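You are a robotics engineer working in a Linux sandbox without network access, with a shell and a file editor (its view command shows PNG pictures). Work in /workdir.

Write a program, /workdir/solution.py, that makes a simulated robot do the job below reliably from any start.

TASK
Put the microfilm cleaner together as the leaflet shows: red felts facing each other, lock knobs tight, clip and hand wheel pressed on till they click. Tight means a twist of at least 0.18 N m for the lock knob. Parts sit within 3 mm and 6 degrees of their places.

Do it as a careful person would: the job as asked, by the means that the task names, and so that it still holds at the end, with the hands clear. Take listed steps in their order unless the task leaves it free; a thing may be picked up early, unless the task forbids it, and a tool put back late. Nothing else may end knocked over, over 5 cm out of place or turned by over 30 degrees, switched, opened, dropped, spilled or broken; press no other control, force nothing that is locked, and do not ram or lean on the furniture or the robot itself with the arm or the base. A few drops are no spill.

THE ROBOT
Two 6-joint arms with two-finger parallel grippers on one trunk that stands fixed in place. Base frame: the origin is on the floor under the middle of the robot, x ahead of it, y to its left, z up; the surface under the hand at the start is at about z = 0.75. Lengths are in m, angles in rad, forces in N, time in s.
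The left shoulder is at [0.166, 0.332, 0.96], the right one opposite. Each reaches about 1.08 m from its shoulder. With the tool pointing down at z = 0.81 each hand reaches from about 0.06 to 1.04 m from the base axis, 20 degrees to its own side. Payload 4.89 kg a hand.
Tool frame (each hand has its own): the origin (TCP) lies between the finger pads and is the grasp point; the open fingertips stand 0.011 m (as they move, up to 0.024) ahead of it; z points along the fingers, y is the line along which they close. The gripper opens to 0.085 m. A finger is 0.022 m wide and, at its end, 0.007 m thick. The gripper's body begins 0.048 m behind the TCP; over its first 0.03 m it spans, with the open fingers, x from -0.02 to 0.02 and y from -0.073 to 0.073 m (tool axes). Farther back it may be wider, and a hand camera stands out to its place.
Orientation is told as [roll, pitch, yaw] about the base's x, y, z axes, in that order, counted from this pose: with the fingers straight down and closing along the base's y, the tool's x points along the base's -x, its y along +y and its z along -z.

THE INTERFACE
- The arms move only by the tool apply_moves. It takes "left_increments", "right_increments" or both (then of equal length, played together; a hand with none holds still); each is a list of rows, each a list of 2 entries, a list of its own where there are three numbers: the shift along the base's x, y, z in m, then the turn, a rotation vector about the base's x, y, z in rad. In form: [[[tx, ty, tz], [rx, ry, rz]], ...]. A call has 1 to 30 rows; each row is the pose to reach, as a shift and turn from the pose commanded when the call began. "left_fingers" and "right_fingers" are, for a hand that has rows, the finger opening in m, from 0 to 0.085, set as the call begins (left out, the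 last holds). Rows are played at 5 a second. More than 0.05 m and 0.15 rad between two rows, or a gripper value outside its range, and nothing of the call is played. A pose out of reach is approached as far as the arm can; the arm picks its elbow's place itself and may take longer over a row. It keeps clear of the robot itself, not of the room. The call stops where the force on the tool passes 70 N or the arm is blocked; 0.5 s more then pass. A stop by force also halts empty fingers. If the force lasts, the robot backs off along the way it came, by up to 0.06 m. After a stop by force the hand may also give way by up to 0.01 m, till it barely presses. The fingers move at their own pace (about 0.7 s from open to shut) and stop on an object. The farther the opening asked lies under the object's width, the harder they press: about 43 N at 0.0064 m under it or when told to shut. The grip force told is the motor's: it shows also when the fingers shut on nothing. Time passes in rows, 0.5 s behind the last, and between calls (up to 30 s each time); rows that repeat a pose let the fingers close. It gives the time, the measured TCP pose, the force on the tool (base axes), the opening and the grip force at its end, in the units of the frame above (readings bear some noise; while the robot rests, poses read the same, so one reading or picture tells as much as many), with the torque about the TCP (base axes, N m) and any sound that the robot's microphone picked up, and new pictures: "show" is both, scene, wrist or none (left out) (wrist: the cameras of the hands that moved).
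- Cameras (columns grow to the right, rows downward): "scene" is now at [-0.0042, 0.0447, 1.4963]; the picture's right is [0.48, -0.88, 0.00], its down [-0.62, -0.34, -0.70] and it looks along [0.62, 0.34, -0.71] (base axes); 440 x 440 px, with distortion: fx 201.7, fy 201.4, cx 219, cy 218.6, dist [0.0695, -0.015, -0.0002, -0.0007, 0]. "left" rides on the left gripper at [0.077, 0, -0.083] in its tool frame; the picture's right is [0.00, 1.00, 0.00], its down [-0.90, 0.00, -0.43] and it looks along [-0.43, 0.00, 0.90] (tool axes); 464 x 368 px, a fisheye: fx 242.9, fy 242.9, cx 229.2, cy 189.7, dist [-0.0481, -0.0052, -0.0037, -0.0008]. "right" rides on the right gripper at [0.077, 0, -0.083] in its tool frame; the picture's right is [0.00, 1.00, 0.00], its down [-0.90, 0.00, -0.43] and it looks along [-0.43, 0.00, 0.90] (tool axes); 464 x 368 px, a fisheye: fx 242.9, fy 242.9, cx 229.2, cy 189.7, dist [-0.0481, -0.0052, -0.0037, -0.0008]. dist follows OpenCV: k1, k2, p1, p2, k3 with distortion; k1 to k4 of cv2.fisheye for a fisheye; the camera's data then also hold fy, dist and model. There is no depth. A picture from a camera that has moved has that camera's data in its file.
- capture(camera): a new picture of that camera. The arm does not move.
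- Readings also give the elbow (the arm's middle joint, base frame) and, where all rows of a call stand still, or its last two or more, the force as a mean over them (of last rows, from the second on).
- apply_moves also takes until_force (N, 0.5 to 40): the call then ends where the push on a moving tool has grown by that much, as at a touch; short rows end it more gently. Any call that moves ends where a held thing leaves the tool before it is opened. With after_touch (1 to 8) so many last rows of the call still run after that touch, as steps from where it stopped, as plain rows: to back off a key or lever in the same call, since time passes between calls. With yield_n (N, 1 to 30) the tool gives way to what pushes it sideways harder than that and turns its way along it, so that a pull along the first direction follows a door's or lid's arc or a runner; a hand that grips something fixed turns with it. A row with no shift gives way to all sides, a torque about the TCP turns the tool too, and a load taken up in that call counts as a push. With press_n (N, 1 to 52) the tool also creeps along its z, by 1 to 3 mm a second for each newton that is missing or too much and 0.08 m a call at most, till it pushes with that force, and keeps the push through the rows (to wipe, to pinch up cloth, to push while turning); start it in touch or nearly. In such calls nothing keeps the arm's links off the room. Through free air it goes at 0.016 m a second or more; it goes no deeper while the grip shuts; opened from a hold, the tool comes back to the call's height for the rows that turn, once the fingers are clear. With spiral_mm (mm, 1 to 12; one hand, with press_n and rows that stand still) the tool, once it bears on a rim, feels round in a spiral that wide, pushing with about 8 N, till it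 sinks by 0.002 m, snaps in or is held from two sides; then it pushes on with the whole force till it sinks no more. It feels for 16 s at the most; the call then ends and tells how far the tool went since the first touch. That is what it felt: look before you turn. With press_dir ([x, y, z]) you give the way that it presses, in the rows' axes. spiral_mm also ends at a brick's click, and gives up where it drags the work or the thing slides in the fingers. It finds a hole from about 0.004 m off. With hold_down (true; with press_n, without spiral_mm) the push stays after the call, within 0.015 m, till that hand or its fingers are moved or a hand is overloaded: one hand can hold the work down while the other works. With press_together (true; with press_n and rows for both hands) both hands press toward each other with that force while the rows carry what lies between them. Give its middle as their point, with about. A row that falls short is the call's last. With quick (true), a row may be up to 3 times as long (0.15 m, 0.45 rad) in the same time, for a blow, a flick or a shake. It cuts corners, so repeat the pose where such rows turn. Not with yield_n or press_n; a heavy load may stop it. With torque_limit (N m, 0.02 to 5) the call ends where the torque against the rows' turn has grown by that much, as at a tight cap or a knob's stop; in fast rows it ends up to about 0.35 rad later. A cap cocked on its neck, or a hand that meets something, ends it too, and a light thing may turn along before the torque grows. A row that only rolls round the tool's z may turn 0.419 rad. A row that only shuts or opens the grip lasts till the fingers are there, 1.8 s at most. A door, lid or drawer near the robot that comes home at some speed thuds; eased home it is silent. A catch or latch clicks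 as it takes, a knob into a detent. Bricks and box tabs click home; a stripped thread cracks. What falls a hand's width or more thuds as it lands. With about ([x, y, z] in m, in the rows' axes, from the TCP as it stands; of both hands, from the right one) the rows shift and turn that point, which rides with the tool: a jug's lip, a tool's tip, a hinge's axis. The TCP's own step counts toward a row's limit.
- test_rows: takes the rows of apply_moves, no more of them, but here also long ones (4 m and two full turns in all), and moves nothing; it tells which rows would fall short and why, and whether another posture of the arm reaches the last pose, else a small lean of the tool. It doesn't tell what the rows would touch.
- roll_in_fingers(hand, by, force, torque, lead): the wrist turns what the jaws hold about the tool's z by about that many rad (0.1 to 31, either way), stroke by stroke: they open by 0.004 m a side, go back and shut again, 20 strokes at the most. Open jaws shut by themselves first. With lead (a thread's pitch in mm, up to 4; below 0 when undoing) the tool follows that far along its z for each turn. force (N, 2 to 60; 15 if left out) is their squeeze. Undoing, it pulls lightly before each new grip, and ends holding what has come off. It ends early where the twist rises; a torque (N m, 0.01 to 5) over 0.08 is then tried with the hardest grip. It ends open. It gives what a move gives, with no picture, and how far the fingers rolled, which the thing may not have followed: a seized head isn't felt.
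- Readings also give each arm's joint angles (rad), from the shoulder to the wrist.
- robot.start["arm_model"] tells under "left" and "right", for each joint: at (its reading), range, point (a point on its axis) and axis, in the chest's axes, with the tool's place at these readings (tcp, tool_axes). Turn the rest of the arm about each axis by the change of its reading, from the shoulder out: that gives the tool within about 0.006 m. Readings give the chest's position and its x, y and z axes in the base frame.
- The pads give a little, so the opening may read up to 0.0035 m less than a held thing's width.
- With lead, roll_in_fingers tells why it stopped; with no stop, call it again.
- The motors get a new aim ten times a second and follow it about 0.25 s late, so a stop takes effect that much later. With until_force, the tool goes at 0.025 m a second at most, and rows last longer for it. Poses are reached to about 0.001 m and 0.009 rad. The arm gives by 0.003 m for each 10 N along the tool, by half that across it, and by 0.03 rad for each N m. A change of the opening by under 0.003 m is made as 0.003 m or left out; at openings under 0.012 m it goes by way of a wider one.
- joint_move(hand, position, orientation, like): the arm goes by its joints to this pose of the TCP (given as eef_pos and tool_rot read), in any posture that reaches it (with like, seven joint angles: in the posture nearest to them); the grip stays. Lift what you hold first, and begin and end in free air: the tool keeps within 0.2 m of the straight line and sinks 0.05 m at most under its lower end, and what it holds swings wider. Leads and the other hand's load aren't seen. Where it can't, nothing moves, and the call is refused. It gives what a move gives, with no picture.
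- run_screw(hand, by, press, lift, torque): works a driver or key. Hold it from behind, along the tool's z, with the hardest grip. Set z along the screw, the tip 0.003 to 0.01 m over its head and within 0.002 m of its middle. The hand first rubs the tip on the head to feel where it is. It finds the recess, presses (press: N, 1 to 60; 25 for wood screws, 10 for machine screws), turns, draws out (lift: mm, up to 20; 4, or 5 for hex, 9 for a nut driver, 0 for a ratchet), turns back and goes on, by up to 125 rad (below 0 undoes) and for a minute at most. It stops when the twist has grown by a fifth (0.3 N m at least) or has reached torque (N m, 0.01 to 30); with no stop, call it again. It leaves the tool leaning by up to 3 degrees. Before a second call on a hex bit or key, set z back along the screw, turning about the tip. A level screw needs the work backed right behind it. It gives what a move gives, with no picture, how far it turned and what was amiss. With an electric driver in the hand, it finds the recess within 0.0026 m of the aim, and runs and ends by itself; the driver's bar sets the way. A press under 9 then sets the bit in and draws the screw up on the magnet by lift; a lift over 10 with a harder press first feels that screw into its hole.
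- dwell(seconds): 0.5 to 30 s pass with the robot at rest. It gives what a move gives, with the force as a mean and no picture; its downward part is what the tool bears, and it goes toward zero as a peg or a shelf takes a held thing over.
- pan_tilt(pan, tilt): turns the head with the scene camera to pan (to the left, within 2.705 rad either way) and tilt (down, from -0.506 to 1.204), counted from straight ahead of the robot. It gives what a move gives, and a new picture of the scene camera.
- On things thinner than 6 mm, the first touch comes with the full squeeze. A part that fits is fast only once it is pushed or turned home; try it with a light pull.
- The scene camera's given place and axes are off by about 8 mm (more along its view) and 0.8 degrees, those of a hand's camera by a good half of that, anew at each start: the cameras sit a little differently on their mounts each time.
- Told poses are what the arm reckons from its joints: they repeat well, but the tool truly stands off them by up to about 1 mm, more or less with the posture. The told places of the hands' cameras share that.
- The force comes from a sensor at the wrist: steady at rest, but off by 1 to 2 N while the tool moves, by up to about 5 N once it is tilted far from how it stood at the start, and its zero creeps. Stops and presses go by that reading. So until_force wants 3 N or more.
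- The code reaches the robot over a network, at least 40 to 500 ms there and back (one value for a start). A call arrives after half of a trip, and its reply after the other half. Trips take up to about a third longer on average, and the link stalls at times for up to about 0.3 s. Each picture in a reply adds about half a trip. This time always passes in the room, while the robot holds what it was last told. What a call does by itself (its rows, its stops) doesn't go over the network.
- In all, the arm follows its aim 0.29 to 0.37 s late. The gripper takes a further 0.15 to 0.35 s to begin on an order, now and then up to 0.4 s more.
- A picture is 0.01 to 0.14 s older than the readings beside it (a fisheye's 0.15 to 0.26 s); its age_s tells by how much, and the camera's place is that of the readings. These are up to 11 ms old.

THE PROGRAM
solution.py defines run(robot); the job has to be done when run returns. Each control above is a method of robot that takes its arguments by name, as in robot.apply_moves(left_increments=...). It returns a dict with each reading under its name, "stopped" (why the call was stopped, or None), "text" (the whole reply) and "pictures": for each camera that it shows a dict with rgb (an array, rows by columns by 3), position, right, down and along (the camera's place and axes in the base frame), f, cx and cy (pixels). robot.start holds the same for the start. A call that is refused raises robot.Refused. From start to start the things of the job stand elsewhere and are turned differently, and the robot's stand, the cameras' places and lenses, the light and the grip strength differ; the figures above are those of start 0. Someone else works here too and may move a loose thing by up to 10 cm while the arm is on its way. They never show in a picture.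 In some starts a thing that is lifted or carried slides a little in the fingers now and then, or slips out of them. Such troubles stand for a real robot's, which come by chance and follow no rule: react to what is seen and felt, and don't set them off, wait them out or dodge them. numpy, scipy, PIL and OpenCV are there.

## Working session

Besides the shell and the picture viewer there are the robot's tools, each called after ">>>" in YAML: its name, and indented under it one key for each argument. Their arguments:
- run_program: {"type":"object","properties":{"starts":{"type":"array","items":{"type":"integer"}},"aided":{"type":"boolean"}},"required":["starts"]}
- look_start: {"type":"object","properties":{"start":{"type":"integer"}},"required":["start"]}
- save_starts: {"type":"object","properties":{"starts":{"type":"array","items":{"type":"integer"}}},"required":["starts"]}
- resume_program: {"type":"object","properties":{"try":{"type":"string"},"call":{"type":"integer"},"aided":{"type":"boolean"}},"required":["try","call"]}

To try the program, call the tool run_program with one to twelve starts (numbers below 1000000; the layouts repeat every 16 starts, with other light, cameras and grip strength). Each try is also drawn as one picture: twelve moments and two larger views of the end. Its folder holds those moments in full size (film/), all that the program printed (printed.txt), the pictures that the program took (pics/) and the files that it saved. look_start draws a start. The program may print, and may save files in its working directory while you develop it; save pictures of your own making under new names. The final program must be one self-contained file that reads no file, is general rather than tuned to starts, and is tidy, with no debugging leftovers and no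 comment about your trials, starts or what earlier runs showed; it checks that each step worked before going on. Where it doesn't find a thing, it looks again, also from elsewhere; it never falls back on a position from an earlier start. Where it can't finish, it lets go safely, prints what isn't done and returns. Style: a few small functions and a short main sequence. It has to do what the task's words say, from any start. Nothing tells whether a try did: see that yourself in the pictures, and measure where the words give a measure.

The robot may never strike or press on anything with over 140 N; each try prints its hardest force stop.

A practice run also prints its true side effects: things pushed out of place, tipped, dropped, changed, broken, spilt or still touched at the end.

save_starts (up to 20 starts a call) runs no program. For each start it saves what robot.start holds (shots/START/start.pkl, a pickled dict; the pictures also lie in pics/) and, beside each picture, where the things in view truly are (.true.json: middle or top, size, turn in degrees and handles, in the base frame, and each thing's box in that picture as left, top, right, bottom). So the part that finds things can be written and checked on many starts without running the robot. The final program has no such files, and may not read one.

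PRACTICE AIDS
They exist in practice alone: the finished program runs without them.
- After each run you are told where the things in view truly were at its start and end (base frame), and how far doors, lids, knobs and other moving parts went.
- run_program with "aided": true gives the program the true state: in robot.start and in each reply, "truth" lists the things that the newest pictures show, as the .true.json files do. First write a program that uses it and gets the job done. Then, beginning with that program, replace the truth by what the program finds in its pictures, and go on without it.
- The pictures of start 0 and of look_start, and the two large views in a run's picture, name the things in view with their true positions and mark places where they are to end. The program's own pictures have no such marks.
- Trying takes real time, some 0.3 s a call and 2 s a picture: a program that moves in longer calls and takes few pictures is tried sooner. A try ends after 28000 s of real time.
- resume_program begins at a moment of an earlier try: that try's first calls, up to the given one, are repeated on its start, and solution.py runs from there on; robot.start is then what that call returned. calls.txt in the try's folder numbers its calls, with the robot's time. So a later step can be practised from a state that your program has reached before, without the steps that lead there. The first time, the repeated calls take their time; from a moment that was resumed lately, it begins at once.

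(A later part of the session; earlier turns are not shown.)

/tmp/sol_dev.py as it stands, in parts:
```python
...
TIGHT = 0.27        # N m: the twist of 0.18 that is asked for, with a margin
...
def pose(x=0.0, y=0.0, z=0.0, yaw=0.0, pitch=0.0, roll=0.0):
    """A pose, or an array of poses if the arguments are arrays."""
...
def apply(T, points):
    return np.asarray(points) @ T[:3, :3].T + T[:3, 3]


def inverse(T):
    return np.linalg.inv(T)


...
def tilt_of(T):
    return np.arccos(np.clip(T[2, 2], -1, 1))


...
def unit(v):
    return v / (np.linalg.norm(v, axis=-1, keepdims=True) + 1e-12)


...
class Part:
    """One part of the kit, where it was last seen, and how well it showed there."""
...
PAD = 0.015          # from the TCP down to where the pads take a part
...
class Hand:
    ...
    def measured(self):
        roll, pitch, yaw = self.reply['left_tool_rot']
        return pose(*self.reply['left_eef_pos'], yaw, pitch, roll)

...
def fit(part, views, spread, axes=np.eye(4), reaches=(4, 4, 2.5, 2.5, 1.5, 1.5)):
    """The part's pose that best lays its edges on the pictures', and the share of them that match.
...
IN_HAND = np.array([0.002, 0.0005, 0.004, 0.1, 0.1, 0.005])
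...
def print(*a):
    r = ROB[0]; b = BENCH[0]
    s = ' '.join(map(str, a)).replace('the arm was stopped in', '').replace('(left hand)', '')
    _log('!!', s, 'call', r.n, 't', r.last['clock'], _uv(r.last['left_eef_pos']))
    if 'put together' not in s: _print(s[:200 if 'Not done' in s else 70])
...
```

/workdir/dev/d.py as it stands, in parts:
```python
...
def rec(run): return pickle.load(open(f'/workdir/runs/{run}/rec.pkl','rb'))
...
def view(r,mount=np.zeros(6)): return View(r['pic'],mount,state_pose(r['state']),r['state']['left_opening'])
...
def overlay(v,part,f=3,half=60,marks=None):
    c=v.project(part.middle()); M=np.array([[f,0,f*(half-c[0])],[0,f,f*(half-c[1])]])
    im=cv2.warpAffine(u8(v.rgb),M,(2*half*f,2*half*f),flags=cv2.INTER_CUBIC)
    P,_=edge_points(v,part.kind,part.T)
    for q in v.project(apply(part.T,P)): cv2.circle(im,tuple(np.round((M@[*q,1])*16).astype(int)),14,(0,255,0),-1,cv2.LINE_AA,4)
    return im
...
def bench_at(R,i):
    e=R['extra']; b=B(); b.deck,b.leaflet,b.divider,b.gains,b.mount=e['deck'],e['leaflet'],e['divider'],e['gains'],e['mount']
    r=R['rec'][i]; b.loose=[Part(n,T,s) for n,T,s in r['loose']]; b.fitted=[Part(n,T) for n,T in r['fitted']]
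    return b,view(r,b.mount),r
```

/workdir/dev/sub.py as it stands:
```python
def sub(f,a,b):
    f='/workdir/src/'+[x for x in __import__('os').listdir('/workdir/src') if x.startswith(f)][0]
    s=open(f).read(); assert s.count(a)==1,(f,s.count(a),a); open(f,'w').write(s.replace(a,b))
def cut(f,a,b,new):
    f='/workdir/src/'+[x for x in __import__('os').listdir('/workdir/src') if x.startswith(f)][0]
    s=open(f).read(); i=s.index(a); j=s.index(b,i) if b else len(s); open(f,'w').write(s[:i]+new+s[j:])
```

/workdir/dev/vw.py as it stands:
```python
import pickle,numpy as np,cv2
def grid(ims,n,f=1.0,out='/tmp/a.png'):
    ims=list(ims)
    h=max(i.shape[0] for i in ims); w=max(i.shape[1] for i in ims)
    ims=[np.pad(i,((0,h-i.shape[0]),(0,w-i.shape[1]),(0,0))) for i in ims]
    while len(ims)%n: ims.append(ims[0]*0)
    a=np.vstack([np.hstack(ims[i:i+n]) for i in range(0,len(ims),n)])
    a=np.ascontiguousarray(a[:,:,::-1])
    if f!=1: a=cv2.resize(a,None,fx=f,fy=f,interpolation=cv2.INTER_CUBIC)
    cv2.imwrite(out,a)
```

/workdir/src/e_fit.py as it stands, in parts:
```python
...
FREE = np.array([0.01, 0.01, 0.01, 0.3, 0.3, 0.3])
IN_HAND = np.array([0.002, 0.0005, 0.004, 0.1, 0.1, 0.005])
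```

```bash
cd /workdir && cat src/g_look.py src/h_take.py
```

```text
# ---------------------------------------------------------------- looking round

def camera_at(x, y, z, yaw=0.0, lean=0.0):
    return pose(x, y, z, yaw, -lean) @ pose(*-CAMERA)


def find_deck(bench):
    """Finds the deck and the leaflet, and by the deck's print how the camera truly sits on the hand."""
    hand = bench.hand
    for lookout in [hand.aim] + [camera_at(0.45, y, 1.2) for y in (0.4, 0.1, 0.7)]:
        hand.follow([lookout])
        score, deck = spot_deck(hand.look())
        if score < 0.2:
            continue
        hand.follow([deck @ camera_at(-0.06, 0, 0.34)])
        views = [hand.look()]
        score, deck = spot_deck(views[0])
        if score < 0.6:
            continue
        deck = path_match(views[0], [deck @ pose(yaw=turn) for turn in np.radians(range(-4, 5))])
        for place in [(-0.05, 0.11, 0.2, 0, 0), (-0.02, 0.17, 0.21, -1.5, 0.4), (-0.02, -0.02, 0.2, -1.5, 0),
                      (-0.19, 0, 0.19, 0, 0.4), (-0.05, -0.11, 0.2, 0, 0), (-0.02, -0.17, 0.21, 1.5, 0.4),
                      (-0.02, 0.02, 0.2, 1.5, 0)]:
            hand.follow([deck @ camera_at(*place)])
            views.append(hand.look())
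        hand.follow([deck @ camera_at(-0.1, 0, 0.33)])
        mount, deck, share = calibrate(views, deck)
        if share > 0.3:
            hand.mount, bench.deck, bench.divider = mount, deck, deck @ pose(1.0)
            bench.leaflet, bench.gains = find_leaflet(views[0], deck), colour_cast(views[0], deck)
            return
    raise Trouble('the deck was not found')


def survey(bench):
    """Looks over the whole table."""
    views = []
    for x, y, lean in [(-0.02, -0.38, 0.2), (-0.18, -0.38, 0), (-0.2, 0, 0), (-0.18, 0.38, 0), (-0.02, 0.38, 0.2)]:
        bench.travel(bench.deck @ camera_at(x, y, 0.33, 0, lean), OPEN)
        views.append(bench.hand.look())
    bench.divider = find_divider([views[0], views[-1]], bench.deck)
    for view in views:
        observe(bench, view)
    return views


def viewpoints(bench, spot):
    """Three free poses from which the hand looks at the spot: from straight above if it can, then wide apart."""
    heading, poses = bench.hand.heading(pose(*spot)), []
    for lean, turn in product((0, 0.2, 0.4, 0.6, 0.8), (0, 0.6, -0.6, 1.3, -1.3)):
        heights = (pose(*spot[:2], TABLE_Z, heading + turn, -lean) @ pose(x=0.02, z=z) for z in (0.135, 0.19, 0.26))
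        poses += list(islice((T for T in heights if bench.room([T], OPEN) > BERTH + 5 * MM), 1))
    rays, nearness = np.array([unit(apply(T, CAMERA) - spot) for T in poses]), np.zeros(len(poses))
    for _ in poses[:3]:
        i = np.argmin(nearness.clip(np.cos(0.6)))
        nearness = np.maximum(nearness, rays @ rays[i])
        yield poses[i]


def inspect(bench, name, spot, closely):
    """The part of this name next to the spot: at a glance if it stands there, else from three sides."""
    def off(part):
        return np.linalg.norm((part.middle() - spot)[:2])

    views = []
    for T in viewpoints(bench, spot):
        bench.travel(T, OPEN)
        views.append(bench.hand.look())
        found = [part for part in observe(bench, views[-1]) if part.name == name and off(part) < 0.03]
        if found and not closely:
            return min(found, key=off)
    found = observe_closely(bench, name, views, spot) if views else []
    return min((part for part in found if off(part) < 0.15), key=off, default=None)


def likely_spots(bench, step):
    """Where to look for a step's part: where it was lost, where it was seen, wherever its colours show."""
    def known():
        parts = [part for part in bench.loose if part.name == step.name]
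        return [part.middle() for part in sorted(parts, key=lambda part: apart(part.T, bench.deck @ step.seat))]

    if bench.target:
        bench.loose = [part for part in bench.loose if part is not bench.target]
        yield bench.target.middle()
    yield from known()
    views = survey(bench)
    yield from known()
    needed = [later.name for later in STEPS[len(bench.fitted):] if later.name != step.name]
    others = [part for part in bench.loose if [p.name for p in bench.loose].count(part.name) <= needed.count(part.name)]
    for view in views:
        votes = [evidence(bench, view, DECK[1:], others)]
        yield from hot_spots(bench, Part(step.name, np.eye(4)), [view], votes, np.array([0.02]))


def locate(bench, step):
    """A freshly seen part for the step; after a mishap it may lie in any way."""
    visited = []
    for spot in likely_spots(bench, step):
        if all(np.linalg.norm((spot - other)[:2]) > 0.03 for other in visited):
            visited.append(spot)
            part = inspect(bench, step.name, spot, closely=bench.target is not None)
            if part:
                return part
    raise Trouble('the part was not found')


# ---------------------------------------------------------------- taking and setting down

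GAP = 0.018     # by which the jaws are wider than a part as they come down round it


def jaw_width(part, grasp):
    body = part.kind.solids[0]
    return round(2 * body.half[0] if body.round else np.ptp(part.hull @ unit(grasp[:3, 1] * [1, 1, 0])), 4)


def grasps(part, upright):
    """Poses of the hand, in the part's frame, that hold it, each with what it costs in sureness."""
    body, tumbled = part.kind.solids[0], tilt_of(part.T) > 0.5
    yaws = np.arange(0, 2 * PI, PI / 6 if body.round else PI if upright or body.half[0] > 0.03 else PI / 2)
    leans = [0] if upright else np.arange(-12, 12) * PI / 12 if tumbled else np.arange(-4, 5) * 0.15
    cants = [0] if upright or tumbled or body.round else np.arange(-2, 3) * 0.15
    for yaw, lean, cant, back in product(yaws, leans, cants, [0] if upright else np.arange(4) * 4 * MM):
        middle = body.centre[0] * abs(np.cos(yaw)), 0, part.kind.grip_z - PAD
        grasp = pose(*middle, yaw, -lean, cant) @ pose(z=PAD + back)
        balls = hand_balls(jaw_width(part, grasp) + GAP)
        clear = (distance(part.kind.solids, apply(grasp, balls[:, :3])) - balls[:, 3]).min() > 0
        if clear and tilt_of(part.T @ grasp) < 1.1:
            yield grasp, 0.6 * back + 0.01 * abs(cant) + 0.006 * (not body.round) * abs(np.sin(yaw))


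def plan(bench, part, places, upright):
    """The grasp and the place that leave the hand most room; None where none is free."""
    def merit(T, openings):
        room = min(bench.room([T], openings[0], part), bench.room([T, raised(T, 0.02), raised(T, 0.06)], openings[1], part))
        return min(room, 0.012) - 0.0005 * abs(bench.hand.roll(T)) - 0.005 * tilt_of(T) ** 2 if room > 0 else -np.inf

    options, best = [], (-np.inf, None)
    for grasp, cost in grasps(part, upright):
        width = jaw_width(part, grasp)
        options.append((merit(part.T @ grasp, (width, width + GAP)) - cost, grasp, width))
    for taking, grasp, width in sorted(options, key=lambda option: -option[0]):
        for place in places if taking + 0.012 > best[0] else ():
            if tilt_of(place @ grasp) < 1.1:
                best = max(best, (taking + merit(place @ grasp, (width, width + 0.004)), (grasp, place)), key=lambda b: b[0])
    return best[1]


def measure(part, view):
    """Refines the part's pose with a nearer view, if it is still there."""
    T, match = fit(part, [view], ON_TABLE)
    if match < 0.4 or apart(T, part.T) > 0.005:
        raise Trouble('the part is no longer where it was seen')
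    part.views.append(view)
    stands = tilt_of(part.T) < 0.01 and part.T[2, 3] < TABLE_Z + 0.003
    part.T = fit(part, part.views, ON_TABLE if stands else FREE)[0]


def grip(bench, part, grasp):
    """Shuts the fingers on the part."""
    hand, part.width = bench.hand, jaw_width(part, grasp)
    hover = bench.above(part.T @ grasp, part.width + GAP)
    bench.travel(hover, part.width + GAP)
    measure(part, hand.look())
    hand.follow([raised(part.T @ grasp, hover[2, 3] - (part.T @ grasp)[2, 3])])
    if hand.feel(part.T @ grasp) and apart(hand.aim, part.T @ grasp) > 0.003:
        raise Trouble('the fingers met something on their way down')
    measure(part, hand.look())
    grasp = inverse(part.T) @ hand.measured()
    across = unit(grasp[:3, 1] * [1, 1, 0])     # the jaws draw the part into their middle
    part.grasp = pose(*-across * (across @ apply(grasp, [0, 0, -PAD]))) @ grasp
    if abs(hand.grip(0) - part.width) > 0.0055:
        raise Trouble('the jaws did not shut on the part')


def check_hold(bench):
    if bench.hand.opening() < bench.load.width - 0.007:
        raise Trouble('the part slipped out of the fingers')


def lift(bench, part):
    hand, bench.load = bench.hand, part
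    stopped = hand.feel(bench.above(hand.aim, part.width), force=15)
    check_hold(bench)
    if stopped:
        raise Trouble('the part does not come free')


def check_load(bench):
    """Measures how the carried part sits in the fingers now."""
    check_hold(bench)
    part, view = bench.load, bench.hand.look()
    part.T = view.hand @ inverse(part.grasp)
    T, match = fit(part, [view], IN_HAND, view.hand)
    for x, z, pitch in product((0, -0.003, 0.003), (0, -0.005), (0, -0.15, 0.15)) if match < 0.6 else ():
        start = view.hand @ pose(x, 0, z - PAD, pitch=pitch) @ pose(z=PAD) @ inverse(part.grasp)
        T, match = max((T, match), fit(Part(part.name, start), [view], IN_HAND, view.hand), key=lambda f: f[1])
    if match < 0.4:
        raise Trouble('the part has shifted in the fingers')
    shifts = view.project(apply(T, part.hull)) - view.project(apply(part.T, part.hull))
    if np.sqrt(np.mean(shifts ** 2) * 2) > 1.5:
        part.T, part.grasp = T, inverse(T) @ view.hand


def let_go(bench, part):
    hand, bench.load = bench.hand, None
    opening = part.width + (0.012 if bench.room([hand.aim], part.width + 0.012, part) > 2 * MM else 0.004)
    hand.grip(opening)
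    hand.follow([bench.above(hand.aim, opening)])


def free_spots(bench, part):
    """Places on the table with room all round, the nearest first."""
    spots = apply(bench.deck, grid(np.arange(-0.25, 0.11, 0.03), np.arange(-0.45, 0.46, 0.03), [-DECK_HEIGHT]))
    room = bench.gaps(np.c_[spots + [0, 0, 0.02], np.full(len(spots), part.radius)], part)
    spans = np.linalg.norm((spots - bench.hand.base)[:, :2], axis=1)
    spots = spots[(room > 0.05) & (spans > 0.4) & (spans < 0.78)]
    return sorted(spots, key=lambda spot: np.linalg.norm(spot - part.T[:3, 3]))


def set_down(bench, place):
    hand, part = bench.hand, bench.load
    hand.feel(raised(place @ part.grasp, -0.006), force=4)
    part.T = place
    let_go(bench, part)


def ferry_plan(bench, part, seat):
    """How to stand the part up on a free spot; failing that, to lay it on its side, or to move it as it lies."""
    hand, spots = bench.hand, free_spots(bench, part)[:24:8]
    lying = pose(yaw=PI - np.arctan2(*part.T[1::-1, 2])) @ pose(*-part.T[:3, 3]) @ part.T
    on_side = [pose(pitch=-PI / 2), pose(yaw=PI, pitch=PI / 2)] if tilt_of(part.T) > 2 else []
    for attitudes in [pose(yaw=hand.roll(seat))], on_side, [lying] if tilt_of(part.T) > 1 else []:
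        places = [part.resting(pose(*spot, hand.heading(pose(*spot)) + turn) @ attitude)
                  for spot, turn, attitude in product(spots, (0, -0.9, 0.9, -1.8, 1.8), attitudes)]
        choice = plan(bench, part, places, upright=False) if places else None
        if choice:
            return choice
    raise Trouble('the part cannot be reached')


def ferry(bench, part, seat):
    """Moves a part that the upright hand cannot take to where it can."""
    tumbled, (grasp, place) = tilt_of(part.T) > 0.1, ferry_plan(bench, part, seat)
    grip(bench, part, grasp)
    lift(bench, part)
    bench.travel(bench.above(place @ part.grasp, part.width))
    check_load(bench)
    set_down(bench, place)
    bench.target = part if tumbled else None


def put_by(bench):
    """Sets the carried part down on a free spot, the way up that it is."""
    part = bench.load
    for spot, turn in product(free_spots(bench, part), (0, 1, -1, 2, -2)):
        place = part.resting(pose(*spot, turn) @ pose(*-part.T[:3, 3]) @ part.T)
        T = raised(place @ part.grasp, 0.01)
        if abs(bench.hand.roll(T)) < 1.5 and bench.room([T], part.width + GAP) > BERTH:
            bench.travel(bench.above(T, part.width))
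            return set_down(bench, place)


def free_hand(bench):
    """After a mishap: puts down what the fingers still hold and lifts the hand clear."""
    hand, part = bench.hand, bench.load
    if part:
        part.T = hand.measured() @ inverse(part.grasp)
        if hand.grip(0) > part.width - 0.007 and not hand.feel(bench.above(hand.aim, part.width), force=15):
            put_by(bench)
        bench.load = None
    if hand.reply['left_grip_force'] > 3:
        hand.grip(hand.opening() + 0.008)
    hand.feel(raised(hand.aim, max(0.0, TABLE_Z + 0.13 - hand.aim[2, 3])), force=15)
```

```bash
cd /workdir && cat src/i_steps.py src/j_main.py; cat dev/rec.py dev/d.py dev/sub.py; ls dev runs
```

```text
# ---------------------------------------------------------------- fitting

def seats(bench, step):
    """The poses in which a part may take its place."""
    n = KINDS[step.name].symmetry or 12
    return [bench.deck @ step.seat @ pose(yaw=2 * PI * k / n) for k in range(n)]


def at_seat(bench, T, step):
    off, n = inverse(bench.deck @ step.seat) @ T, KINDS[step.name].symmetry
    turn = abs(wrap(yaw_of(off) * n)) / n if n in (1, 2) else 0
    return np.hypot(*off[:2, 3]) < 2.5 * MM and abs(off[2, 3]) < step.rest + 2.5 * MM and max(turn, tilt_of(off)) < 0.08


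def lower(bench, seat, step):
    """Lowers the carried part on to its pin or into its slot; tells whether it went all the way."""
    hand, part = bench.hand, bench.load
    goal, felt = seat @ part.grasp, part.name == 'felt pad block'

    def home():
        check_hold(bench)
        return hand.measured()[2, 3] - goal[2, 3] - step.rest < min(0.006, max(0.0035, (step.entry - step.rest) / 2))

    if felt:    # down past the other felt at a distance, then up to its face
        off = seat @ pose(-0.004, 0, step.entry + 0.005) @ part.grasp
        hand.follow([raised(off, hand.aim[2, 3] - off[2, 3])])
        if hand.feel(off, force=4):
            return False
    hand.follow([raised(goal, hand.aim[2, 3] - goal[2, 3])])
    hand.feel(raised(goal, -0.004))
    if not home() and not felt:
        hand.play([hand.aim] * 3, press_n=8, spiral_mm=3)
        hand.feel(raised(hand.aim, goal[2, 3] - 0.004 - hand.aim[2, 3]))
    return home()


def insert(bench, seat, step):
    """Carries the part over and sets it in; where it catches, tries again a little turned or shifted."""
    hand, part = bench.hand, bench.load
    nudges = {'film platter': [pose(yaw=turn) for turn in (0, 0.1, -0.1)],
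              'felt pad block': [pose(x * MM) for x in (0, 1, 2)]}.get(part.name, [pose()] * 2)
    for nudge in nudges:
        bench.travel(bench.above(raised(seat @ part.grasp, step.entry), part.width))
        check_load(bench)
        if lower(bench, seat @ nudge, step):
            part.T, bench.load = seat, None
            return
        lift(bench, part)
    raise Trouble('the part does not go in')


def twist(hand, axis):
    """Turns the knob on in small steps with the hardest grip; tells whether it came tight."""
    slack = hand.reply['left_ft_torque'][2]
    hand.grip(0)
    for _ in range(6):
        hand.play([turned(hand.aim, axis, -0.05)] * 2)
        if abs(hand.reply['left_ft_torque'][2] - slack) > TIGHT:
            return True
    return False


def tighten(bench, part):
    """Runs the gripped knob down its stud in long strokes with a light grip, then twists it tight."""
    hand, axis, light = bench.hand, part.T, part.width - 3 * MM
    hand.move(raised(hand.aim, -MM), light)
    for _ in range(14):
        angle = hand.roll(hand.aim) + ROLL_LIMIT - 0.1
        end = raised(turned(hand.aim, axis, -angle), -angle / (2 * PI) * THREAD_PITCH)
        stopped = hand.move(end, turn=0.4, torque_limit=0.15)
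        hand.grip(part.width + 0.009)
        z = max(hand.measured()[2, 3], axis[2, 3] + part.kind.grip_z)
        hand.move(pose(*axis[:2, 3], z, hand.heading(hand.aim) + (ROLL_LIMIT - 0.1) * (not stopped)), turn=0.4)
        if stopped and twist(hand, axis):
            return
        hand.grip(light)
    raise Trouble('the knob does not come tight')


def press_home(bench, part):
    """Presses on the part with the shut fingertips, harder step by step, till it clicks."""
    hand = bench.hand
    x, z = (-0.003, 0.019) if part.name == 'hand wheel' else (0, 0.012)
    touch = min((part.T @ pose(x, 0, z + tip_depth(0), yaw) for yaw in (0, PI)), key=lambda T: abs(hand.roll(T)))
    bench.travel(raised(touch, 0.04), 0)
    hand.feel(raised(touch, -0.003), force=5)
    while 'snap' not in hand.heard and hand.reply['left_force'][2] < 52 and hand.aim[2, 3] > touch[2, 3] - 0.025:
        hand.move(raised(hand.aim, -0.003), step=0.0015)
    hand.follow([raised(touch, 0.04)])
    if 'snap' not in hand.heard:
        raise Trouble('the part does not click')


def sits_right(bench, part, view):
    """Whether the view shows the part, by its edges and its colours, in its place."""
    T, match = fit(part, [view], ON_TABLE)
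    colours = colour_score(part.name, T[None], [view], [colour_votes(view.rgb * bench.gains) * view.clear])
    return match > 0.45 and colours > -0.015 * surface(part.name)[2].sum() and at_seat(bench, T, part.step)


def check_seat(bench, part):
    """Looks whether the part sits in its place, and with the second felt whether the first still does."""
    bench.travel(raised(bench.hand.aim, 0.02), 0.06)
    view = bench.hand.look()
    if not sits_right(bench, part, view):
        raise Trouble('the part does not sit in its place')
    view.paint(view.clear, part.T, part.kind.solids)
    if part.step.words == 'near felt' and not sits_right(bench, bench.fitted[-1], view):
        bench.target = bench.fitted.pop()
        raise Trouble('the far felt has been pushed out of its place')
    bench.loose.remove(part)
    bench.fitted.append(part)


def do_step(bench, step):
    """Fits the step's part, or else brings it to where the hand can take it."""
    hand = bench.hand
    part = bench.target = locate(bench, step)
    part.step, placed = step, at_seat(bench, part.T, step)
    if not placed or part.name == 'lock knob':
        choice = plan(bench, part, seats(bench, step), upright=True) if tilt_of(part.T) < 0.5 else None
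        if choice is None:
            ferry(bench, part, bench.deck @ step.seat)
            return
        grasp, seat = choice
        grip(bench, part, grasp)
        if part.name == 'lock knob':
            seat = seat @ pose(yaw=ROLL_LIMIT - 0.2 - hand.roll(seat @ grasp))
        if not placed:
            hand.heard = ''
            lift(bench, part)
            insert(bench, seat, step)
        if part.name == 'lock knob':
            tighten(bench, part)
        let_go(bench, part)
    if part.name in ('pad clip', 'hand wheel') and 'snap' not in hand.heard:
        press_home(bench, part)
    check_seat(bench, part)
    bench.target, hand.heard = None, ''


# ---------------------------------------------------------------- main sequence

def park_right_arm(robot):
    shift = np.array([0.3, -0.5, 1.05]) - robot.start['right_eef_pos']
    n = int(np.linalg.norm(shift) / 0.04) + 1
    robot.apply_moves(right_increments=[[(shift * k / n).tolist(), [0, 0, 0]] for k in range(1, n + 1)])


def assemble(bench):
    """Works through the leaflet's steps, taking a step up again after a mishap."""
    tries, mishap = Counter(), False
    while len(bench.fitted) < len(STEPS):
        step = STEPS[len(bench.fitted)]
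        tries[step.words] += 1
        if tries[step.words] > MOST_TRIES:
            raise Trouble(f'the {step.words} could not be fitted')
        try:
            if mishap:
                free_hand(bench)
                mishap = False
            do_step(bench, step)
        except (Trouble, bench.hand.robot.Refused) as trouble:
            print(f'{step.words}: {trouble}')
            mishap = True


def withdraw(bench):
    """Empties the hand and takes it up, clear of the cleaner."""
    with suppress(Trouble, bench.hand.robot.Refused):
        if bench.deck is not None:
            free_hand(bench)
            bench.travel(bench.deck @ camera_at(-0.1, 0, 0.25), OPEN)


def run(robot):
    bench = Bench(Hand(robot))
    try:
        park_right_arm(robot)
        find_deck(bench)
        survey(bench)
        assemble(bench)
        print('The cleaner is put together.')
    except (Trouble, robot.Refused) as trouble:
        print(f'Stopped: {trouble}. Not done:', ', '.join(step.words for step in STEPS[len(bench.fitted):]))
    withdraw(bench)


# ---------------------------------------------------------------- DEV recorder
import pickle as _pickle, time as _time, traceback as _tb, sys as _sys
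REC = []
class Recorder:
    def __init__(s, robot):
        s._r = robot; s.start = robot.start; s.Refused = robot.Refused; s.last = robot.start; s.truth = robot.start.get('truth', []); s.n = 0
    def __getattr__(s, name):
        f = getattr(s._r, name)
        def call(**kw):
            s.n += 1
            o = f(**kw)
            if name == 'capture':
                s.truth = o.get('truth', []); fr = _sys._getframe(2); b = BENCH[0]
                REC.append(dict(tag=fr.f_code.co_name, pic=o['pictures'][kw['camera']], truth=s.truth, call=s.n,
                                loose=[(p.name, p.T.copy(), p.score) for p in b.loose], fitted=[(p.name, p.T.copy()) for p in b.fitted],
                                target=b.target and (b.target.name, b.target.T.copy(), b.target.grasp),
                                state={k: v for k, v in s.last.items() if k.startswith('left') or k == 'clock'}))
            elif name != 'test_rows':
                s.last = o
                if o.get('heard'): _log('   [heard]', o['clock'], o['heard'])
                F = np.linalg.norm(o['left_force'])
                if F > 30: _log('   [force]', o['clock'], o['left_force'], _sys._getframe(3).f_code.co_name, _sys._getframe(4).f_code.co_name)
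            return o
        return call
BENCH = [None]; ROB = [None]
_out = open('log.txt', 'w'); _print = print
def _log(*a): _print(*a, file=_out, flush=True)
def print(*a):
    r = ROB[0]; b = BENCH[0]
    s = ' '.join(map(str, a)).replace('the arm was stopped in', '').replace('(left hand)', '')
    _log('!!', s, 'call', r.n, 't', r.last['clock'], _uv(r.last['left_eef_pos']))
    if 'put together' not in s: _print(s[:200 if 'Not done' in s else 70])
def _uv(p): return np.round(apply(inverse(BENCH[0].deck), p) * 1e3) if BENCH[0].deck is not None else ''
def _true(part):
    ts = [t for t in ROB[0].truth if t['name'] == part.name]
    if not ts: return ''
    t = min(ts, key=lambda t: np.linalg.norm(part.middle() - t['centre'])); n = part.kind.symmetry
    H = BENCH[0].hand.measured(); dy = np.radians(t['yaw'] + 90 * part.name.startswith('felt')) - yaw_of(part.T)
    return f" | true {np.round(H[:3,:3].T @ (t['centre'] - part.middle()) / MM, 1)} tilt {t['tilt']}/{np.degrees(tilt_of(part.T)):.0f}" + (f" dyaw {np.degrees(wrap(dy * n) / n):.1f}" if n else '')
_FIT = [0]
def _wrap(name, after):
    f = globals()[name]
    def g(*a, **k):
        before = BENCH[0].load.grasp.copy() if BENCH[0] and BENCH[0].load else None
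        try: o = f(*a, **k)
        except Trouble:
            if name in ('measure', 'check_load'): _log('   ', name, 'failed, match', round(_FIT[0], 2), '#', len(REC) - 1, _true(BENCH[0].target))
            raise
        after(o, before, *a); return o
    globals()[name] = g
def _slide(before, b):
    D = b.load.grasp; G = inverse(before) @ D
    return '' if np.allclose(before, D) else f"SLID {np.round(apply(inverse(D), [0,0,0]) * 1e3 - apply(inverse(before), [0,0,0]) * 1e3, 1)} rot {np.round(np.degrees(Rotation.from_matrix(G[:3,:3]).as_rotvec()), 1)}"
_wrap('fit', lambda o, _, *a: _FIT.__setitem__(0, o[1]))
_wrap('inspect', lambda o, _, b, name, spot: _log(f"{name} t {b.hand.reply['clock']} call {ROB[0].n} #{len(REC) - 1} spot {_uv(spot)} ->", o and (f"{_uv(o.middle())} views {len(o.views)}" + _true(o)), 'loose', len(b.loose)))
_wrap('measure', lambda o, _, p, v: _log('    measure', round(_FIT[0], 2), _true(p)))
_wrap('check_load', lambda o, before, b: _log('    load', round(_FIT[0], 2), f'#{len(REC) - 1}', _slide(before, b), _true(b.load)))
_wrap('lower', lambda o, _, b, seat, step: _log('    lower', o, np.round((b.hand.measured() - seat @ b.load.grasp)[:3, 3] / MM - [0, 0, step.rest / MM], 1), 'call', ROB[0].n))
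_wrap('twist', lambda o, _, h, ax: _log('    twist', o, h.reply['left_ft_torque'], round(h.roll(h.aim), 2)))
_wrap('sits_right', lambda o, _, b, p, v: _log('    sits', o, round(_FIT[0], 2), f'#{len(REC) - 1}', _true(p)))
_wrap('ferry_plan', lambda o, _, b, p, s: _log('    ferry', round(tilt_of(p.T @ o[0]), 2), round(tilt_of(o[1] @ o[0]), 2), _uv(o[1][:3, 3])))
_wrap('calibrate', lambda o, _, *a: _log('calibrated', np.round(o[0] * 1e3, 1), round(o[2], 2)))
_Bench = Bench
def Bench(hand):
    BENCH[0] = _Bench(hand); return BENCH[0]
_run = run
def run(robot):
    r = ROB[0] = Recorder(robot); t0 = _time.process_time()
    try:
        _run(r)
    except Exception:
        _log(_tb.format_exc()); _print(_tb.format_exc()[-400:])
    b = BENCH[0]; _log('END clock', r.last['clock'], 'cpu', round(_time.process_time() - t0, 1))
    _pickle.dump(dict(rec=REC, extra=dict(mount=b.hand.mount, deck=b.deck, leaflet=b.leaflet, divider=b.divider, gains=b.gains)), open('rec.pkl', 'wb'))
import sys,pickle,glob,time,os
sys.path.insert(0,'/workdir/dev')
import numpy as np, cv2
from vw import grid as sheet
np.set_printoptions(precision=2,suppress=True,linewidth=170)
def src(*names):
    g={}
    fs=sorted(glob.glob('/workdir/src/*.py'))
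    exec(compile(''.join(open(f).read() for f in fs),'sol','exec'),g); return g
globals().update({k:v for k,v in src().items() if not k.startswith('__')})
def rec(run): return pickle.load(open(f'/workdir/runs/{run}/rec.pkl','rb'))
def runs(prefix): return sorted([os.path.basename(os.path.dirname(f)) for f in glob.glob(f'/workdir/runs/{prefix}*/rec.pkl')],key=lambda s:(s[:3],int(s.split('start')[1].split('_')[0])))
def hand_of(pic):
    A=np.array([pic['right'],pic['down'],pic['along']]).T; u,_,v=np.linalg.svd(A); A=u@v
    a=np.radians(25.3); L=np.array([[0,1,0],[np.cos(a),0,np.sin(a)],[np.sin(a),0,-np.cos(a)]]).T
    T=np.eye(4); T[:3,:3]=A@L.T; T[:3,3]=pic['position']-T[:3,:3]@CAMERA; return T
def state_pose(st):
    r,p,y=st['left_tool_rot']; return pose(*st['left_eef_pos'],y,p,r)
def view(r,mount=np.zeros(6)): return View(r['pic'],mount,state_pose(r['state']),r['state']['left_opening'])
def tpart(t):
    k=KINDS[t['name']]; p=Part(t['name'],np.eye(4)); c=t['centre']
    p.T=pose(c[0],c[1],c[2]-p.height/2 if t['foot_top_z'][0]>0.7505 else 0.75,np.radians(t['yaw']+(90 if t['name'].startswith('felt') else 0))); return p
def overlay(v,part,f=3,half=60,marks=None):
    c=v.project(part.middle()); M=np.array([[f,0,f*(half-c[0])],[0,f,f*(half-c[1])]])
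    im=cv2.warpAffine(u8(v.rgb),M,(2*half*f,2*half*f),flags=cv2.INTER_CUBIC)
    P,_=edge_points(v,part.kind,part.T)
    for q in v.project(apply(part.T,P)): cv2.circle(im,tuple(np.round((M@[*q,1])*16).astype(int)),14,(0,255,0),-1,cv2.LINE_AA,4)
    return im
def u8(a): return np.clip(a,0,255).astype(np.uint8)

class B: pass
CAL=pickle.load(open('/workdir/dev/cal010.pkl','rb'))
def scene(run):
    R=rec(run); m,D=CAL[run] if run in CAL else (R['extra']['mount'],R['extra']['deck'])
    b=B(); b.deck=D; b.fitted=[]; b.loose=[]; b.mount=m
    v0=view([r for r in R['rec'] if r['tag'] in('over','cal')][0],m); b.leaflet=find_leaflet(v0,D); b.gains=colour_cast(v0,D); b.divider=D@pose(0.334)
    return R,b

def bench_at(R,i):
    e=R['extra']; b=B(); b.deck,b.leaflet,b.divider,b.gains,b.mount=e['deck'],e['leaflet'],e['divider'],e['gains'],e['mount']
    r=R['rec'][i]; b.loose=[Part(n,T,s) for n,T,s in r['loose']]; b.fitted=[Part(n,T) for n,T in r['fitted']]
    return b,view(r,b.mount),r
def sub(f,a,b):
    f='/workdir/src/'+[x for x in __import__('os').listdir('/workdir/src') if x.startswith(f)][0]
    s=open(f).read(); assert s.count(a)==1,(f,s.count(a),a); open(f,'w').write(s.replace(a,b))
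def cut(f,a,b,new):
    f='/workdir/src/'+[x for x in __import__('os').listdir('/workdir/src') if x.startswith(f)][0]
    s=open(f).read(); i=s.index(a); j=s.index(b,i) if b else len(s); open(f,'w').write(s[:i]+new+s[j:])
dev:
base.py
c1.py
c2.py
c3.py
cal0.py
cal010.pkl
cal3.npy
cam.py
d.py
e1.py
e2.py
e3.py
e4.py
e5.py
e6.py
e7.py
f1.py
f2.py
f3.py
f4.py
f5.py
fake.py
lays.pkl
lays.py
m1.py
m2.py
m3.py
m4.py
m5.py
m6.py
m7.py
meas.py
p1.py
p2.py
rec.py
s1.py
sub.py
t.py
t1.py
t2.py
truth.py
v1.py
v2.py
v3.py
vw.py

runs:
002_start1
003_start3
004_start3
005_start3
006_start3
007_start3
008_start3
009_start3
010_start16
010_start17
010_start18
010_start19
010_start20
010_start21
010_start22
010_start23
010_start24
010_start25
010_start26
010_start27
011_start32
011_start35
011_start40
012_start48
012_start49
012_start50
012_start51
012_start52
012_start53
012_start54
012_start55
012_start56
012_start57
012_start58
012_start59
013_start64
013_start65
013_start66
013_start67
014_start64
```

```bash
cd /workdir && cat runs/013_start67/log.txt | cut -c1-200; cat dev/fake.py
```

```text
calibrated [-5.5  1.3  2.9 -0.2 -4.8  8. ] 0.57
film platter t 52.6 call 32 #14 spot [ 67. 324. -10.] -> [ 67. 324. -10.] views 1 | true [ 0.3  1.3 -0. ] tilt 0/0 dyaw 5.8 loose 12
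    measure 0.75  | true [ 0.6  0.7 -0.4] tilt 0/0 dyaw 1.4
    measure 0.77  | true [ 0.8  0.6 -0.4] tilt 0/0 dyaw -0.4
    load 0.87 #17   | true [-0.2  1.1 -0.4] tilt 0/0 dyaw 0.2
    lower True [ 0.1 -0.   0.8] call 43
    sits True 0.69 #18  | true [-0.1  0.9  0.1] tilt 0/0 dyaw 0.2
film platter t 82.8 call 49 #19 spot [  74. -302.  -10.] -> [  74. -302.  -10.] views 1 | true [ 0.1  1.  -0.1] tilt 0/0 dyaw -0.6 loose 11
    measure 0.73  | true [-0.1  0.8 -0.2] tilt 0/0 dyaw 1.0
    measure 0.75  | true [-0.1  0.7 -0.4] tilt 0/0 dyaw 0.3
    load 0.9 #22   | true [0.2 0.4 0.1] tilt 0/0 dyaw 0.1
    lower True [ 0.7 -0.5  0.5] call 60
    sits True 0.64 #23  | true [0.8 0.6 0.1] tilt 0/0 dyaw 0.2
film roll t 109.8 call 66 #24 spot [-163. -101.  -13.] -> [-163. -100.  -12.] views 1 | true [0.3 0.8 0.1] tilt 0/0 loose 10
    measure 0.87  | true [ 0.1  0.9 -0.1] tilt 0/0
    measure 0.82  | true [ 0.1  0.6 -0.2] tilt 0/0
    load 0.86 #27   | true [0.6 0.8 0.5] tilt 0/0
    lower True [-0.6  0.2  0.2] call 77
    sits True 0.79 #28  | true [-0.4  1.4  0.1] tilt 0/0
empty core t 136.7 call 83 #29 spot [-177.  140.  -13.] -> [-178.  139.  -12.] views 1 | true [0.8 0.5 0. ] tilt 0/0 loose 9
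    measure 0.89  | true [ 0.8  0.4 -0.4] tilt 0/0
    measure 0.91  | true [ 0.7  0.3 -0.5] tilt 0/0
    load 0.88 #32   | true [ 1.   1.3 -0.3] tilt 0/0
    lower True [-0.2 -0.3  0.8] call 94
    sits True 0.7 #33  | true [0.4 0.9 0.1] tilt 0/0
lock knob t 166.3 call 100 #34 spot [266. 265. -21.] -> [265. 266. -21.] views 1 | true [-0.7  0.2  0.5] tilt 0/0 loose 8
    ferry 0.3 0.3 [ 50. 360. -29.]
    measure 0.7  | true [-0.7  0.1  0.2] tilt 0/0
    measure 0.72  | true [-0.5  0.   0. ] tilt 0/0
    load 0.91 #37   | true [ 1.   1.1 -0.3] tilt 1/0
lock knob t 194.5 call 114 #38 spot [ 50. 360. -20.] -> [ 50. 360. -21.] views 1 | true [0.6 1.9 0.3] tilt 0/0 loose 8
    measure 0.64  | true [ 0.2  1.5 -0. ] tilt 0/0
    measure 0.69  | true [ 0.3  1.5 -0.3] tilt 0/0
    load 0.7 #41   | true [ 0.5 -0.5 -0.7] tilt 0/0
    lower True [-0.7  0.5  0.3] call 125
    twist False [0.0, -0.1, 0.03] -0.3
    twist True [-0.12, -0.16, 0.49] -0.05
    sits True 0.54 #42  | true [0.3 0.9 0.4] tilt 0/0
lock knob t 314.8 call 174 #44 spot [ 217. -411.  -21.] -> [ 216. -410.  -21.] views 1 | true [-0.2  0.7  0.3] tilt 0/0 loose 7
    measure 0.76  | true [0.  0.7 0.1] tilt 0/0
    measure 0.77  | true [ 0.1  0.7 -0.3] tilt 0/0
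    load 0.69 #47   | true [ 0.4 -0.4  0.2] tilt 0/0
    lower True [-0.2  0.  -0.2] call 185
    twist True [0.19, -0.14, 0.41] -0.25
    sits True 0.59 #48  | true [0.3 1.  0.4] tilt 0/0
felt pad block t 418.5 call 223 #50 spot [ 277. -269.  -10.] -> [ 276. -269.  -10.] views 1 | true [ 1.4  0.  -0.3] tilt 0/0 dyaw 0.1 loose 6
    ferry 0.54 0.54 [ -70. -240.  -29.]
    measure 0.75  | true [ 1.   1.5 -0.8] tilt 0/0 dyaw 0.3
    measure 0.71  | true [ 1.   1.3 -0.9] tilt 0/0 dyaw -0.4
    load 0.35 #53 SLID [-5.1  4.3  3.4] rot [ -2.8 -18.6  16.3]  | true [-0.8  2.7 -4.1] tilt 11/23 dyaw 14.1
felt pad block t 448.8 call 237 #54 spot [ -70. -240.   -9.] -> [ -60. -240.  -10.] views 1 | true [0.2 1.1 0.4] tilt 0/0 dyaw 1.1 loose 6
    measure 0.86  | true [0.5 0.7 0.1] tilt 0/0 dyaw 0.0
    measure 0.85  | true [ 0.7  0.7 -0. ] tilt 0/0 dyaw 0.4
    load 0.81 #57   | true [0.2 0.3 0.5] tilt 0/0 dyaw -0.2
    lower False [ 0.4 -0.8  6.3] call 250
    load 0.87 #58   | true [0.3 1.3 0.4] tilt 0/0 dyaw 0.3
    lower True [-0.1 -0.4  0.6] call 257
    sits True 0.99 #59  | true [-0.2  0.7  0.5] tilt 0/0 dyaw 0.2
felt pad block t 499.9 call 267 #62 spot [  76. -447.  -10.] -> [  76. -448.  -10.] views 1 | true [-0.8 -0.   0.8] tilt 0/0 dyaw 1.1 loose 5
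    measure 0.9  | true [ 1.2 -0.1  0.4] tilt 0/0 dyaw 0.7
    measure 0.9  | true [ 1.1 -0.2  0.3] tilt 0/0 dyaw 0.3
    load 0.96 #65   | true [-0.5  0.5  0.8] tilt 0/0 dyaw 0.1
    lower True [0.1 0.5 0.2] call 280
    sits True 0.89 #66  | true [-0.4  0.6  0.5] tilt 0/0 dyaw 0.2
    sits True 1.0 #66  | true [-0.2  0.7  0.5] tilt 0/0 dyaw 0.2
pad clip t 538.1 call 286 #67 spot [149. 506. -24.] -> [149. 506. -24.] views 1 | true [0.7 1.3 0.5] tilt 0/0 dyaw 0.8 loose 4
    measure 0.85  | true [0.4 1.2 0.1] tilt 0/0 dyaw 0.7
    measure 0.89  | true [ 0.4  1.1 -0.1] tilt 0/0 dyaw 0.6
    load 0.85 #70   | true [ 0.8 -0.2 -0.4] tilt 0/0 dyaw -0.7
    lower True [ 0.1 -0.7 -0.5] call 299
   [heard] 589.8 snap
    sits True 0.8 #71  | true [ 0.7 -0.2  0.6] tilt 0/0 dyaw 0.2
dust roller t 601.0 call 313 #73 spot [ 53. 460. -10.] -> [ 52. 460. -10.] views 1 | true [ 1.  -0.3 -0.3] tilt 0/0 loose 3
    measure 0.91  | true [ 0.6  1.1 -0.1] tilt 0/0
    measure 0.88  | true [ 0.5  1.  -0.2] tilt 0/0
    load 0.97 #76   | true [ 0.5  0.2 -0.2] tilt 0/0
    lower True [-0.2  0.3  0.4] call 324
    sits True 0.91 #77  | true [0.2 0.7 0.1] tilt 0/0
guide roller t 634.9 call 332 #79 spot [-140.  385.   -9.] -> [-139.  386.   -9.] views 1 | true [ 1.4  1.  -0.6] tilt 0/0 loose 2
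    measure 0.59  | true [-0.1  1.  -0.2] tilt 0/0
    measure 0.57  | true [-0.1  0.9 -0.5] tilt 0/0
    load 0.78 #82 SLID [-0.6 -0.2 -1.3] rot [ 0.1 -2.2 -1.1]  | true [1.3 0.3 1.2] tilt 0/3
    lower True [-0.1  0.1 -0.4] call 343
    sits True 0.61 #83  | true [ 0.6 -0.4  0.1] tilt 0/0
hand wheel t 678.3 call 353 #86 spot [ -37. -379.  -10.] -> [ -38. -379.  -10.] views 1 | true [-0.  -0.1  0.5] tilt 0/0 dyaw 6.0 loose 1
    measure 0.69  | true [0.4 0.9 0.5] tilt 0/0 dyaw -1.3
    measure 0.7  | true [0.6 0.9 0.5] tilt 0/0 dyaw -2.1
    load 0.82 #89   | true [0.2 0.7 0.7] tilt 0/0 dyaw -1.9
    lower True [0.1 0.3 0.8] call 364
   [heard] 715.5 snap
   [force] 715.5 [-9.7, 1.3, 34.8] press_home do_step
    sits True 0.66 #90  | true [-0.7  0.6  0.6] tilt 0/0 dyaw 0.2
!! The cleaner is put together. call 376 t 718.1 [ -54. -123.  107.]
END clock 722.8 cpu 28.5
"""kinematic dry run: python3 dev/fake.py lay|rand|tumble first last"""
from d import *
from multiprocessing import Pool
LAY=pickle.load(open('dev/lays.pkl','rb'))
def one(a):
    mode,s=a; g=src(); P=g['Part']; rng=np.random.default_rng(s)
    class R:
        class Refused(Exception): pass
    st=pickle.load(open(f'shots/{s%16}/start.pkl','rb')); r=R(); r.start=dict(st)
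    hand=g['Hand'](r); b=g['Bench'](hand); L=LAY[s%16]
    c=([t['centre'] for t in L if t['name']=='cleaner deck']+[[0.61,0.4]])[0]
    b.deck=pose(c[0],c[1],0.78); b.divider=b.deck@pose(0.333)
    b.leaflet=([pose(*t['centre'][:2],0.75,np.radians(t['yaw']+90))@pose(-0.0965) for t in L if t['name']=='leaflet']+[b.deck@pose(0.1225,0,-0.03)])[0]@LEAFLET_SLOPE
    b.loose=[P(t['name'],tpart(t).T) for t in L if t['name'] in KINDS]
    def free(p,gap):
        h=apply(p.T,p.hull); return b.gaps(np.c_[h,0*h[:,0]],p).min()>gap and not any(p.overlaps(q) for q in b.loose if q is not p)
    if mode=='rand':
        b.loose=[]
        for k in STEPS:
            while True:
                p=P(k.name,b.deck@pose(rng.uniform(-.235,.285),rng.uniform(-.52,.52),-.03,rng.uniform(-PI,PI)))
                if free(p,0.022) and distance([box(200,490,-50,50,x=220)],apply(inverse(b.deck)@p.T,p.hull)).min()>0: break
            b.loose.append(p)
    if mode=='tumble':
        for p in b.loose:
            if p.name in('pad clip','film platter'): continue
            T0=p.T
            for _ in range(100):
                sp=rng.integers(4)*PI/2 if p.name.startswith('felt') else rng.choice([0,PI])
                tip=PI/2 if p.name!='hand wheel' else 2.55
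                p.T=p.resting(pose(*T0[:3,3]+rng.normal(size=3)*0.03,rng.uniform(-PI,PI),tip)@pose(yaw=sp if p.name!='hand wheel' else PI))
                if free(p,0.01): break
    out=[]; hi=[0]; rows=[0]
    def play(poses,opening=None,**o):
        prev=hand.aim
        for T in poses:
            an=np.linalg.norm(Rotation.from_matrix(T[:3,:3]@prev[:3,:3].T).as_rotvec())
            assert apart(T,prev)<0.05 and an<(0.419 if apart(T,prev)<0.002 else 0.15),(apart(T,prev),an); prev=T
            if np.linalg.norm(hand.balls(T,0.05)[0,:3]-hand.base)>0.808 or abs(hand.roll(T))>2.9: out.append('SLACK')
        rows[0]+=len(poses)+3; hand.aim=poses[-1]
        if b.load: hi[0]=max(hi[0],max(T[2,3] for T in poses)-b.load.kind.grip_z-0.75)
        if opening is not None: hand.reply['left_opening']=opening if opening>0 or not b.target or 'press' in sys._getframe(3).f_code.co_name else b.target.width
        hand.heard='snap'; return 'torque_limit' in o
    hand.play=play; hand.measured=lambda:hand.aim; hand.look=lambda:None
    def locate(bench,step):
        p=min([p for p in b.loose if p.name==step.name],key=lambda p:apart(p.T,b.deck@step.seat)); n=0
        for T in g['viewpoints'](b,p.middle()):
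            b.travel(T,OPEN); n+=1
            if mode!='tumble': break
        if n<(3 if mode=='tumble' else 1): out.append('NOVIEW')
        return p
    def check_seat(bench,p): b.travel(raised(hand.aim,0.02),0.06); b.loose.remove(p); b.fitted.append(p)
    fe=g['ferry']
    def ferry(bench,p,seat): fe(bench,p,seat); out.append(f"F:{p.name.split()[-1][:4]}{tilt_of(p.grasp):.1f}"+(str((np.round(apply(inverse(b.deck),p.middle())*1e3),round(yaw_of(p.T),2),[(round(hand.roll(p.T@G),2),round(b.room([p.T@G],.048,p),3),round(b.room([g['seats'](b,p.step)[0]@G],.034,p),3)) for G,_ in g['grasps'](p,True)])).replace('np.float64','') if os.environ.get('V') else ''))
    tr=b.travel
    def travel(goal,opening=None):
        try: tr(goal,opening)
        except g['Trouble']:
            w=max(hand.opening(),opening or 0); f=lambda T:(np.round(apply(inverse(b.deck),T[:3,3])*1e3),round(tilt_of(T),2),round(hand.roll(T),2),round(b.room([T],w)*1e3,1))
            if os.environ.get('V'): [print(f(T)) for T in b.route(goal,0,w,.013)[0]]
            out.append(f"<{sys._getframe(1).f_code.co_name} {f(hand.aim)} -> {f(goal)} {[round(b.route(goal,k,w,.013)[1]*1e3,1) for k in (0,.08,.16,.26)]}>".replace('np.float64','').replace('array','')); raise
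    b.travel=travel
    def pr(*a):
        out.append('['+' '.join(a)+' '+str(np.round(apply(inverse(b.deck),b.target.middle())[:2]*1e3))+']'); p=b.target; p.T=b.deck@p.step.seat; b.load=None; b.loose.remove(p); b.fitted.append(p)
    g.update(locate=locate,check_seat=check_seat,ferry=ferry,measure=lambda *a:None,check_load=lambda *a:None,twist=lambda *a:True,print=pr)
    t0=time.time(); hand.aim=b.deck@camera_at(-0.02,0.38,0.33,0,0.2)
    try: g['assemble'](b)
    except g['Trouble'] as e: out.append(str(e))
    return f"{s} {' '.join(out)} | hi {hi[0]*1e3:.0f} t {rows[0]/5:.0f} cpu {time.time()-t0:.0f}"
for s in Pool(2).imap(one,[(sys.argv[1],s) for s in range(int(sys.argv[2]),int(sys.argv[3]))]): print(s)
```

```bash
cd /workdir/dev && python3 - <<'EOF'
from sub import *
cut('h_','    grasp = inverse(part.T) @ hand.measured()\n','    if abs(hand.grip(0)','    part.grasp = squared(part, inverse(part.T) @ hand.measured())\n')
sub('h_','def grip(bench, part, grasp):','''def squared(part, grasp):
    """The grasp once the jaws have drawn the part into their middle and square to their pads."""
    across, pad = unit(grasp[:3, 1] * [1, 1, 0]), apply(grasp, [0, 0, -PAD])
    if not part.kind.solids[0].round:
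        across = across.round()
    T = pose(*pad - across * (across @ pad))
    T[:3, :3] = Rotation.from_rotvec(np.cross(grasp[:3, 1], across)).as_matrix() @ grasp[:3, :3]
    return T @ pose(z=PAD)


def grip(bench, part, grasp):''')
cut('h_','    T, match = fit(part, [view], IN_HAND, view.hand)\n','    if match < 0.4:','''    spread = SPINNING_IN_HAND if part.name in ('film platter', 'hand wheel') else IN_HAND
    T, match = fit(part, [view], spread, view.hand)
    for x, z, pitch in product((0, -0.003, 0.003), (0, -0.005), (0, -0.15, 0.15)) if match < 0.6 else ():
        start = view.hand @ pose(x, 0, z - PAD, pitch=pitch) @ pose(z=PAD) @ inverse(part.grasp)
        T, match = max((T, match), fit(Part(part.name, start), [view], spread, view.hand), key=lambda f: f[1])
''')
sub('e_','IN_HAND = np.array([0.002, 0.0005, 0.004, 0.1, 0.1, 0.005])','IN_HAND = np.array([0.002, 0.0005, 0.004, 0.005, 0.1, 0.005])\nSPINNING_IN_HAND = IN_HAND + [0, 0, 0, 0.1, 0, 0]')
sub('i_',"if abs(hand.reply['left_ft_torque'][2] - slack) > TIGHT:","if hand.reply['left_ft_torque'][2] - slack > TIGHT:")
EOF
cd /workdir && cat > dev/v4.py <<'EOF'
from d import *
R=rec('013_start67'); b,v,r=bench_at(R,53)
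name,T,G=r['target']; p=Part(name,T)
print(np.degrees(Rotation.from_matrix(G[:3,:3]).as_euler('xyz')))
ims=[]
for g in (G,squared(p,G)):
    p.T=v.hand@inverse(g); ims.append(overlay(v,p,3,70)); print(np.degrees(tilt_of(p.T)))
    T2,m=fit(p,[v],IN_HAND,v.hand); print(m,np.degrees(tilt_of(T2))); p.T=T2; ims.append(overlay(v,p,3,70))
cv2.imwrite('/tmp/a.png',np.hstack(ims)[...,::-1])
EOF
python3 dev/v4.py
```

```text
[  16.73  -26.18 -179.49]
0.6097301981743856
0.2 2.198855094959629
14.213868110992564
0.75 14.190758730810014
```

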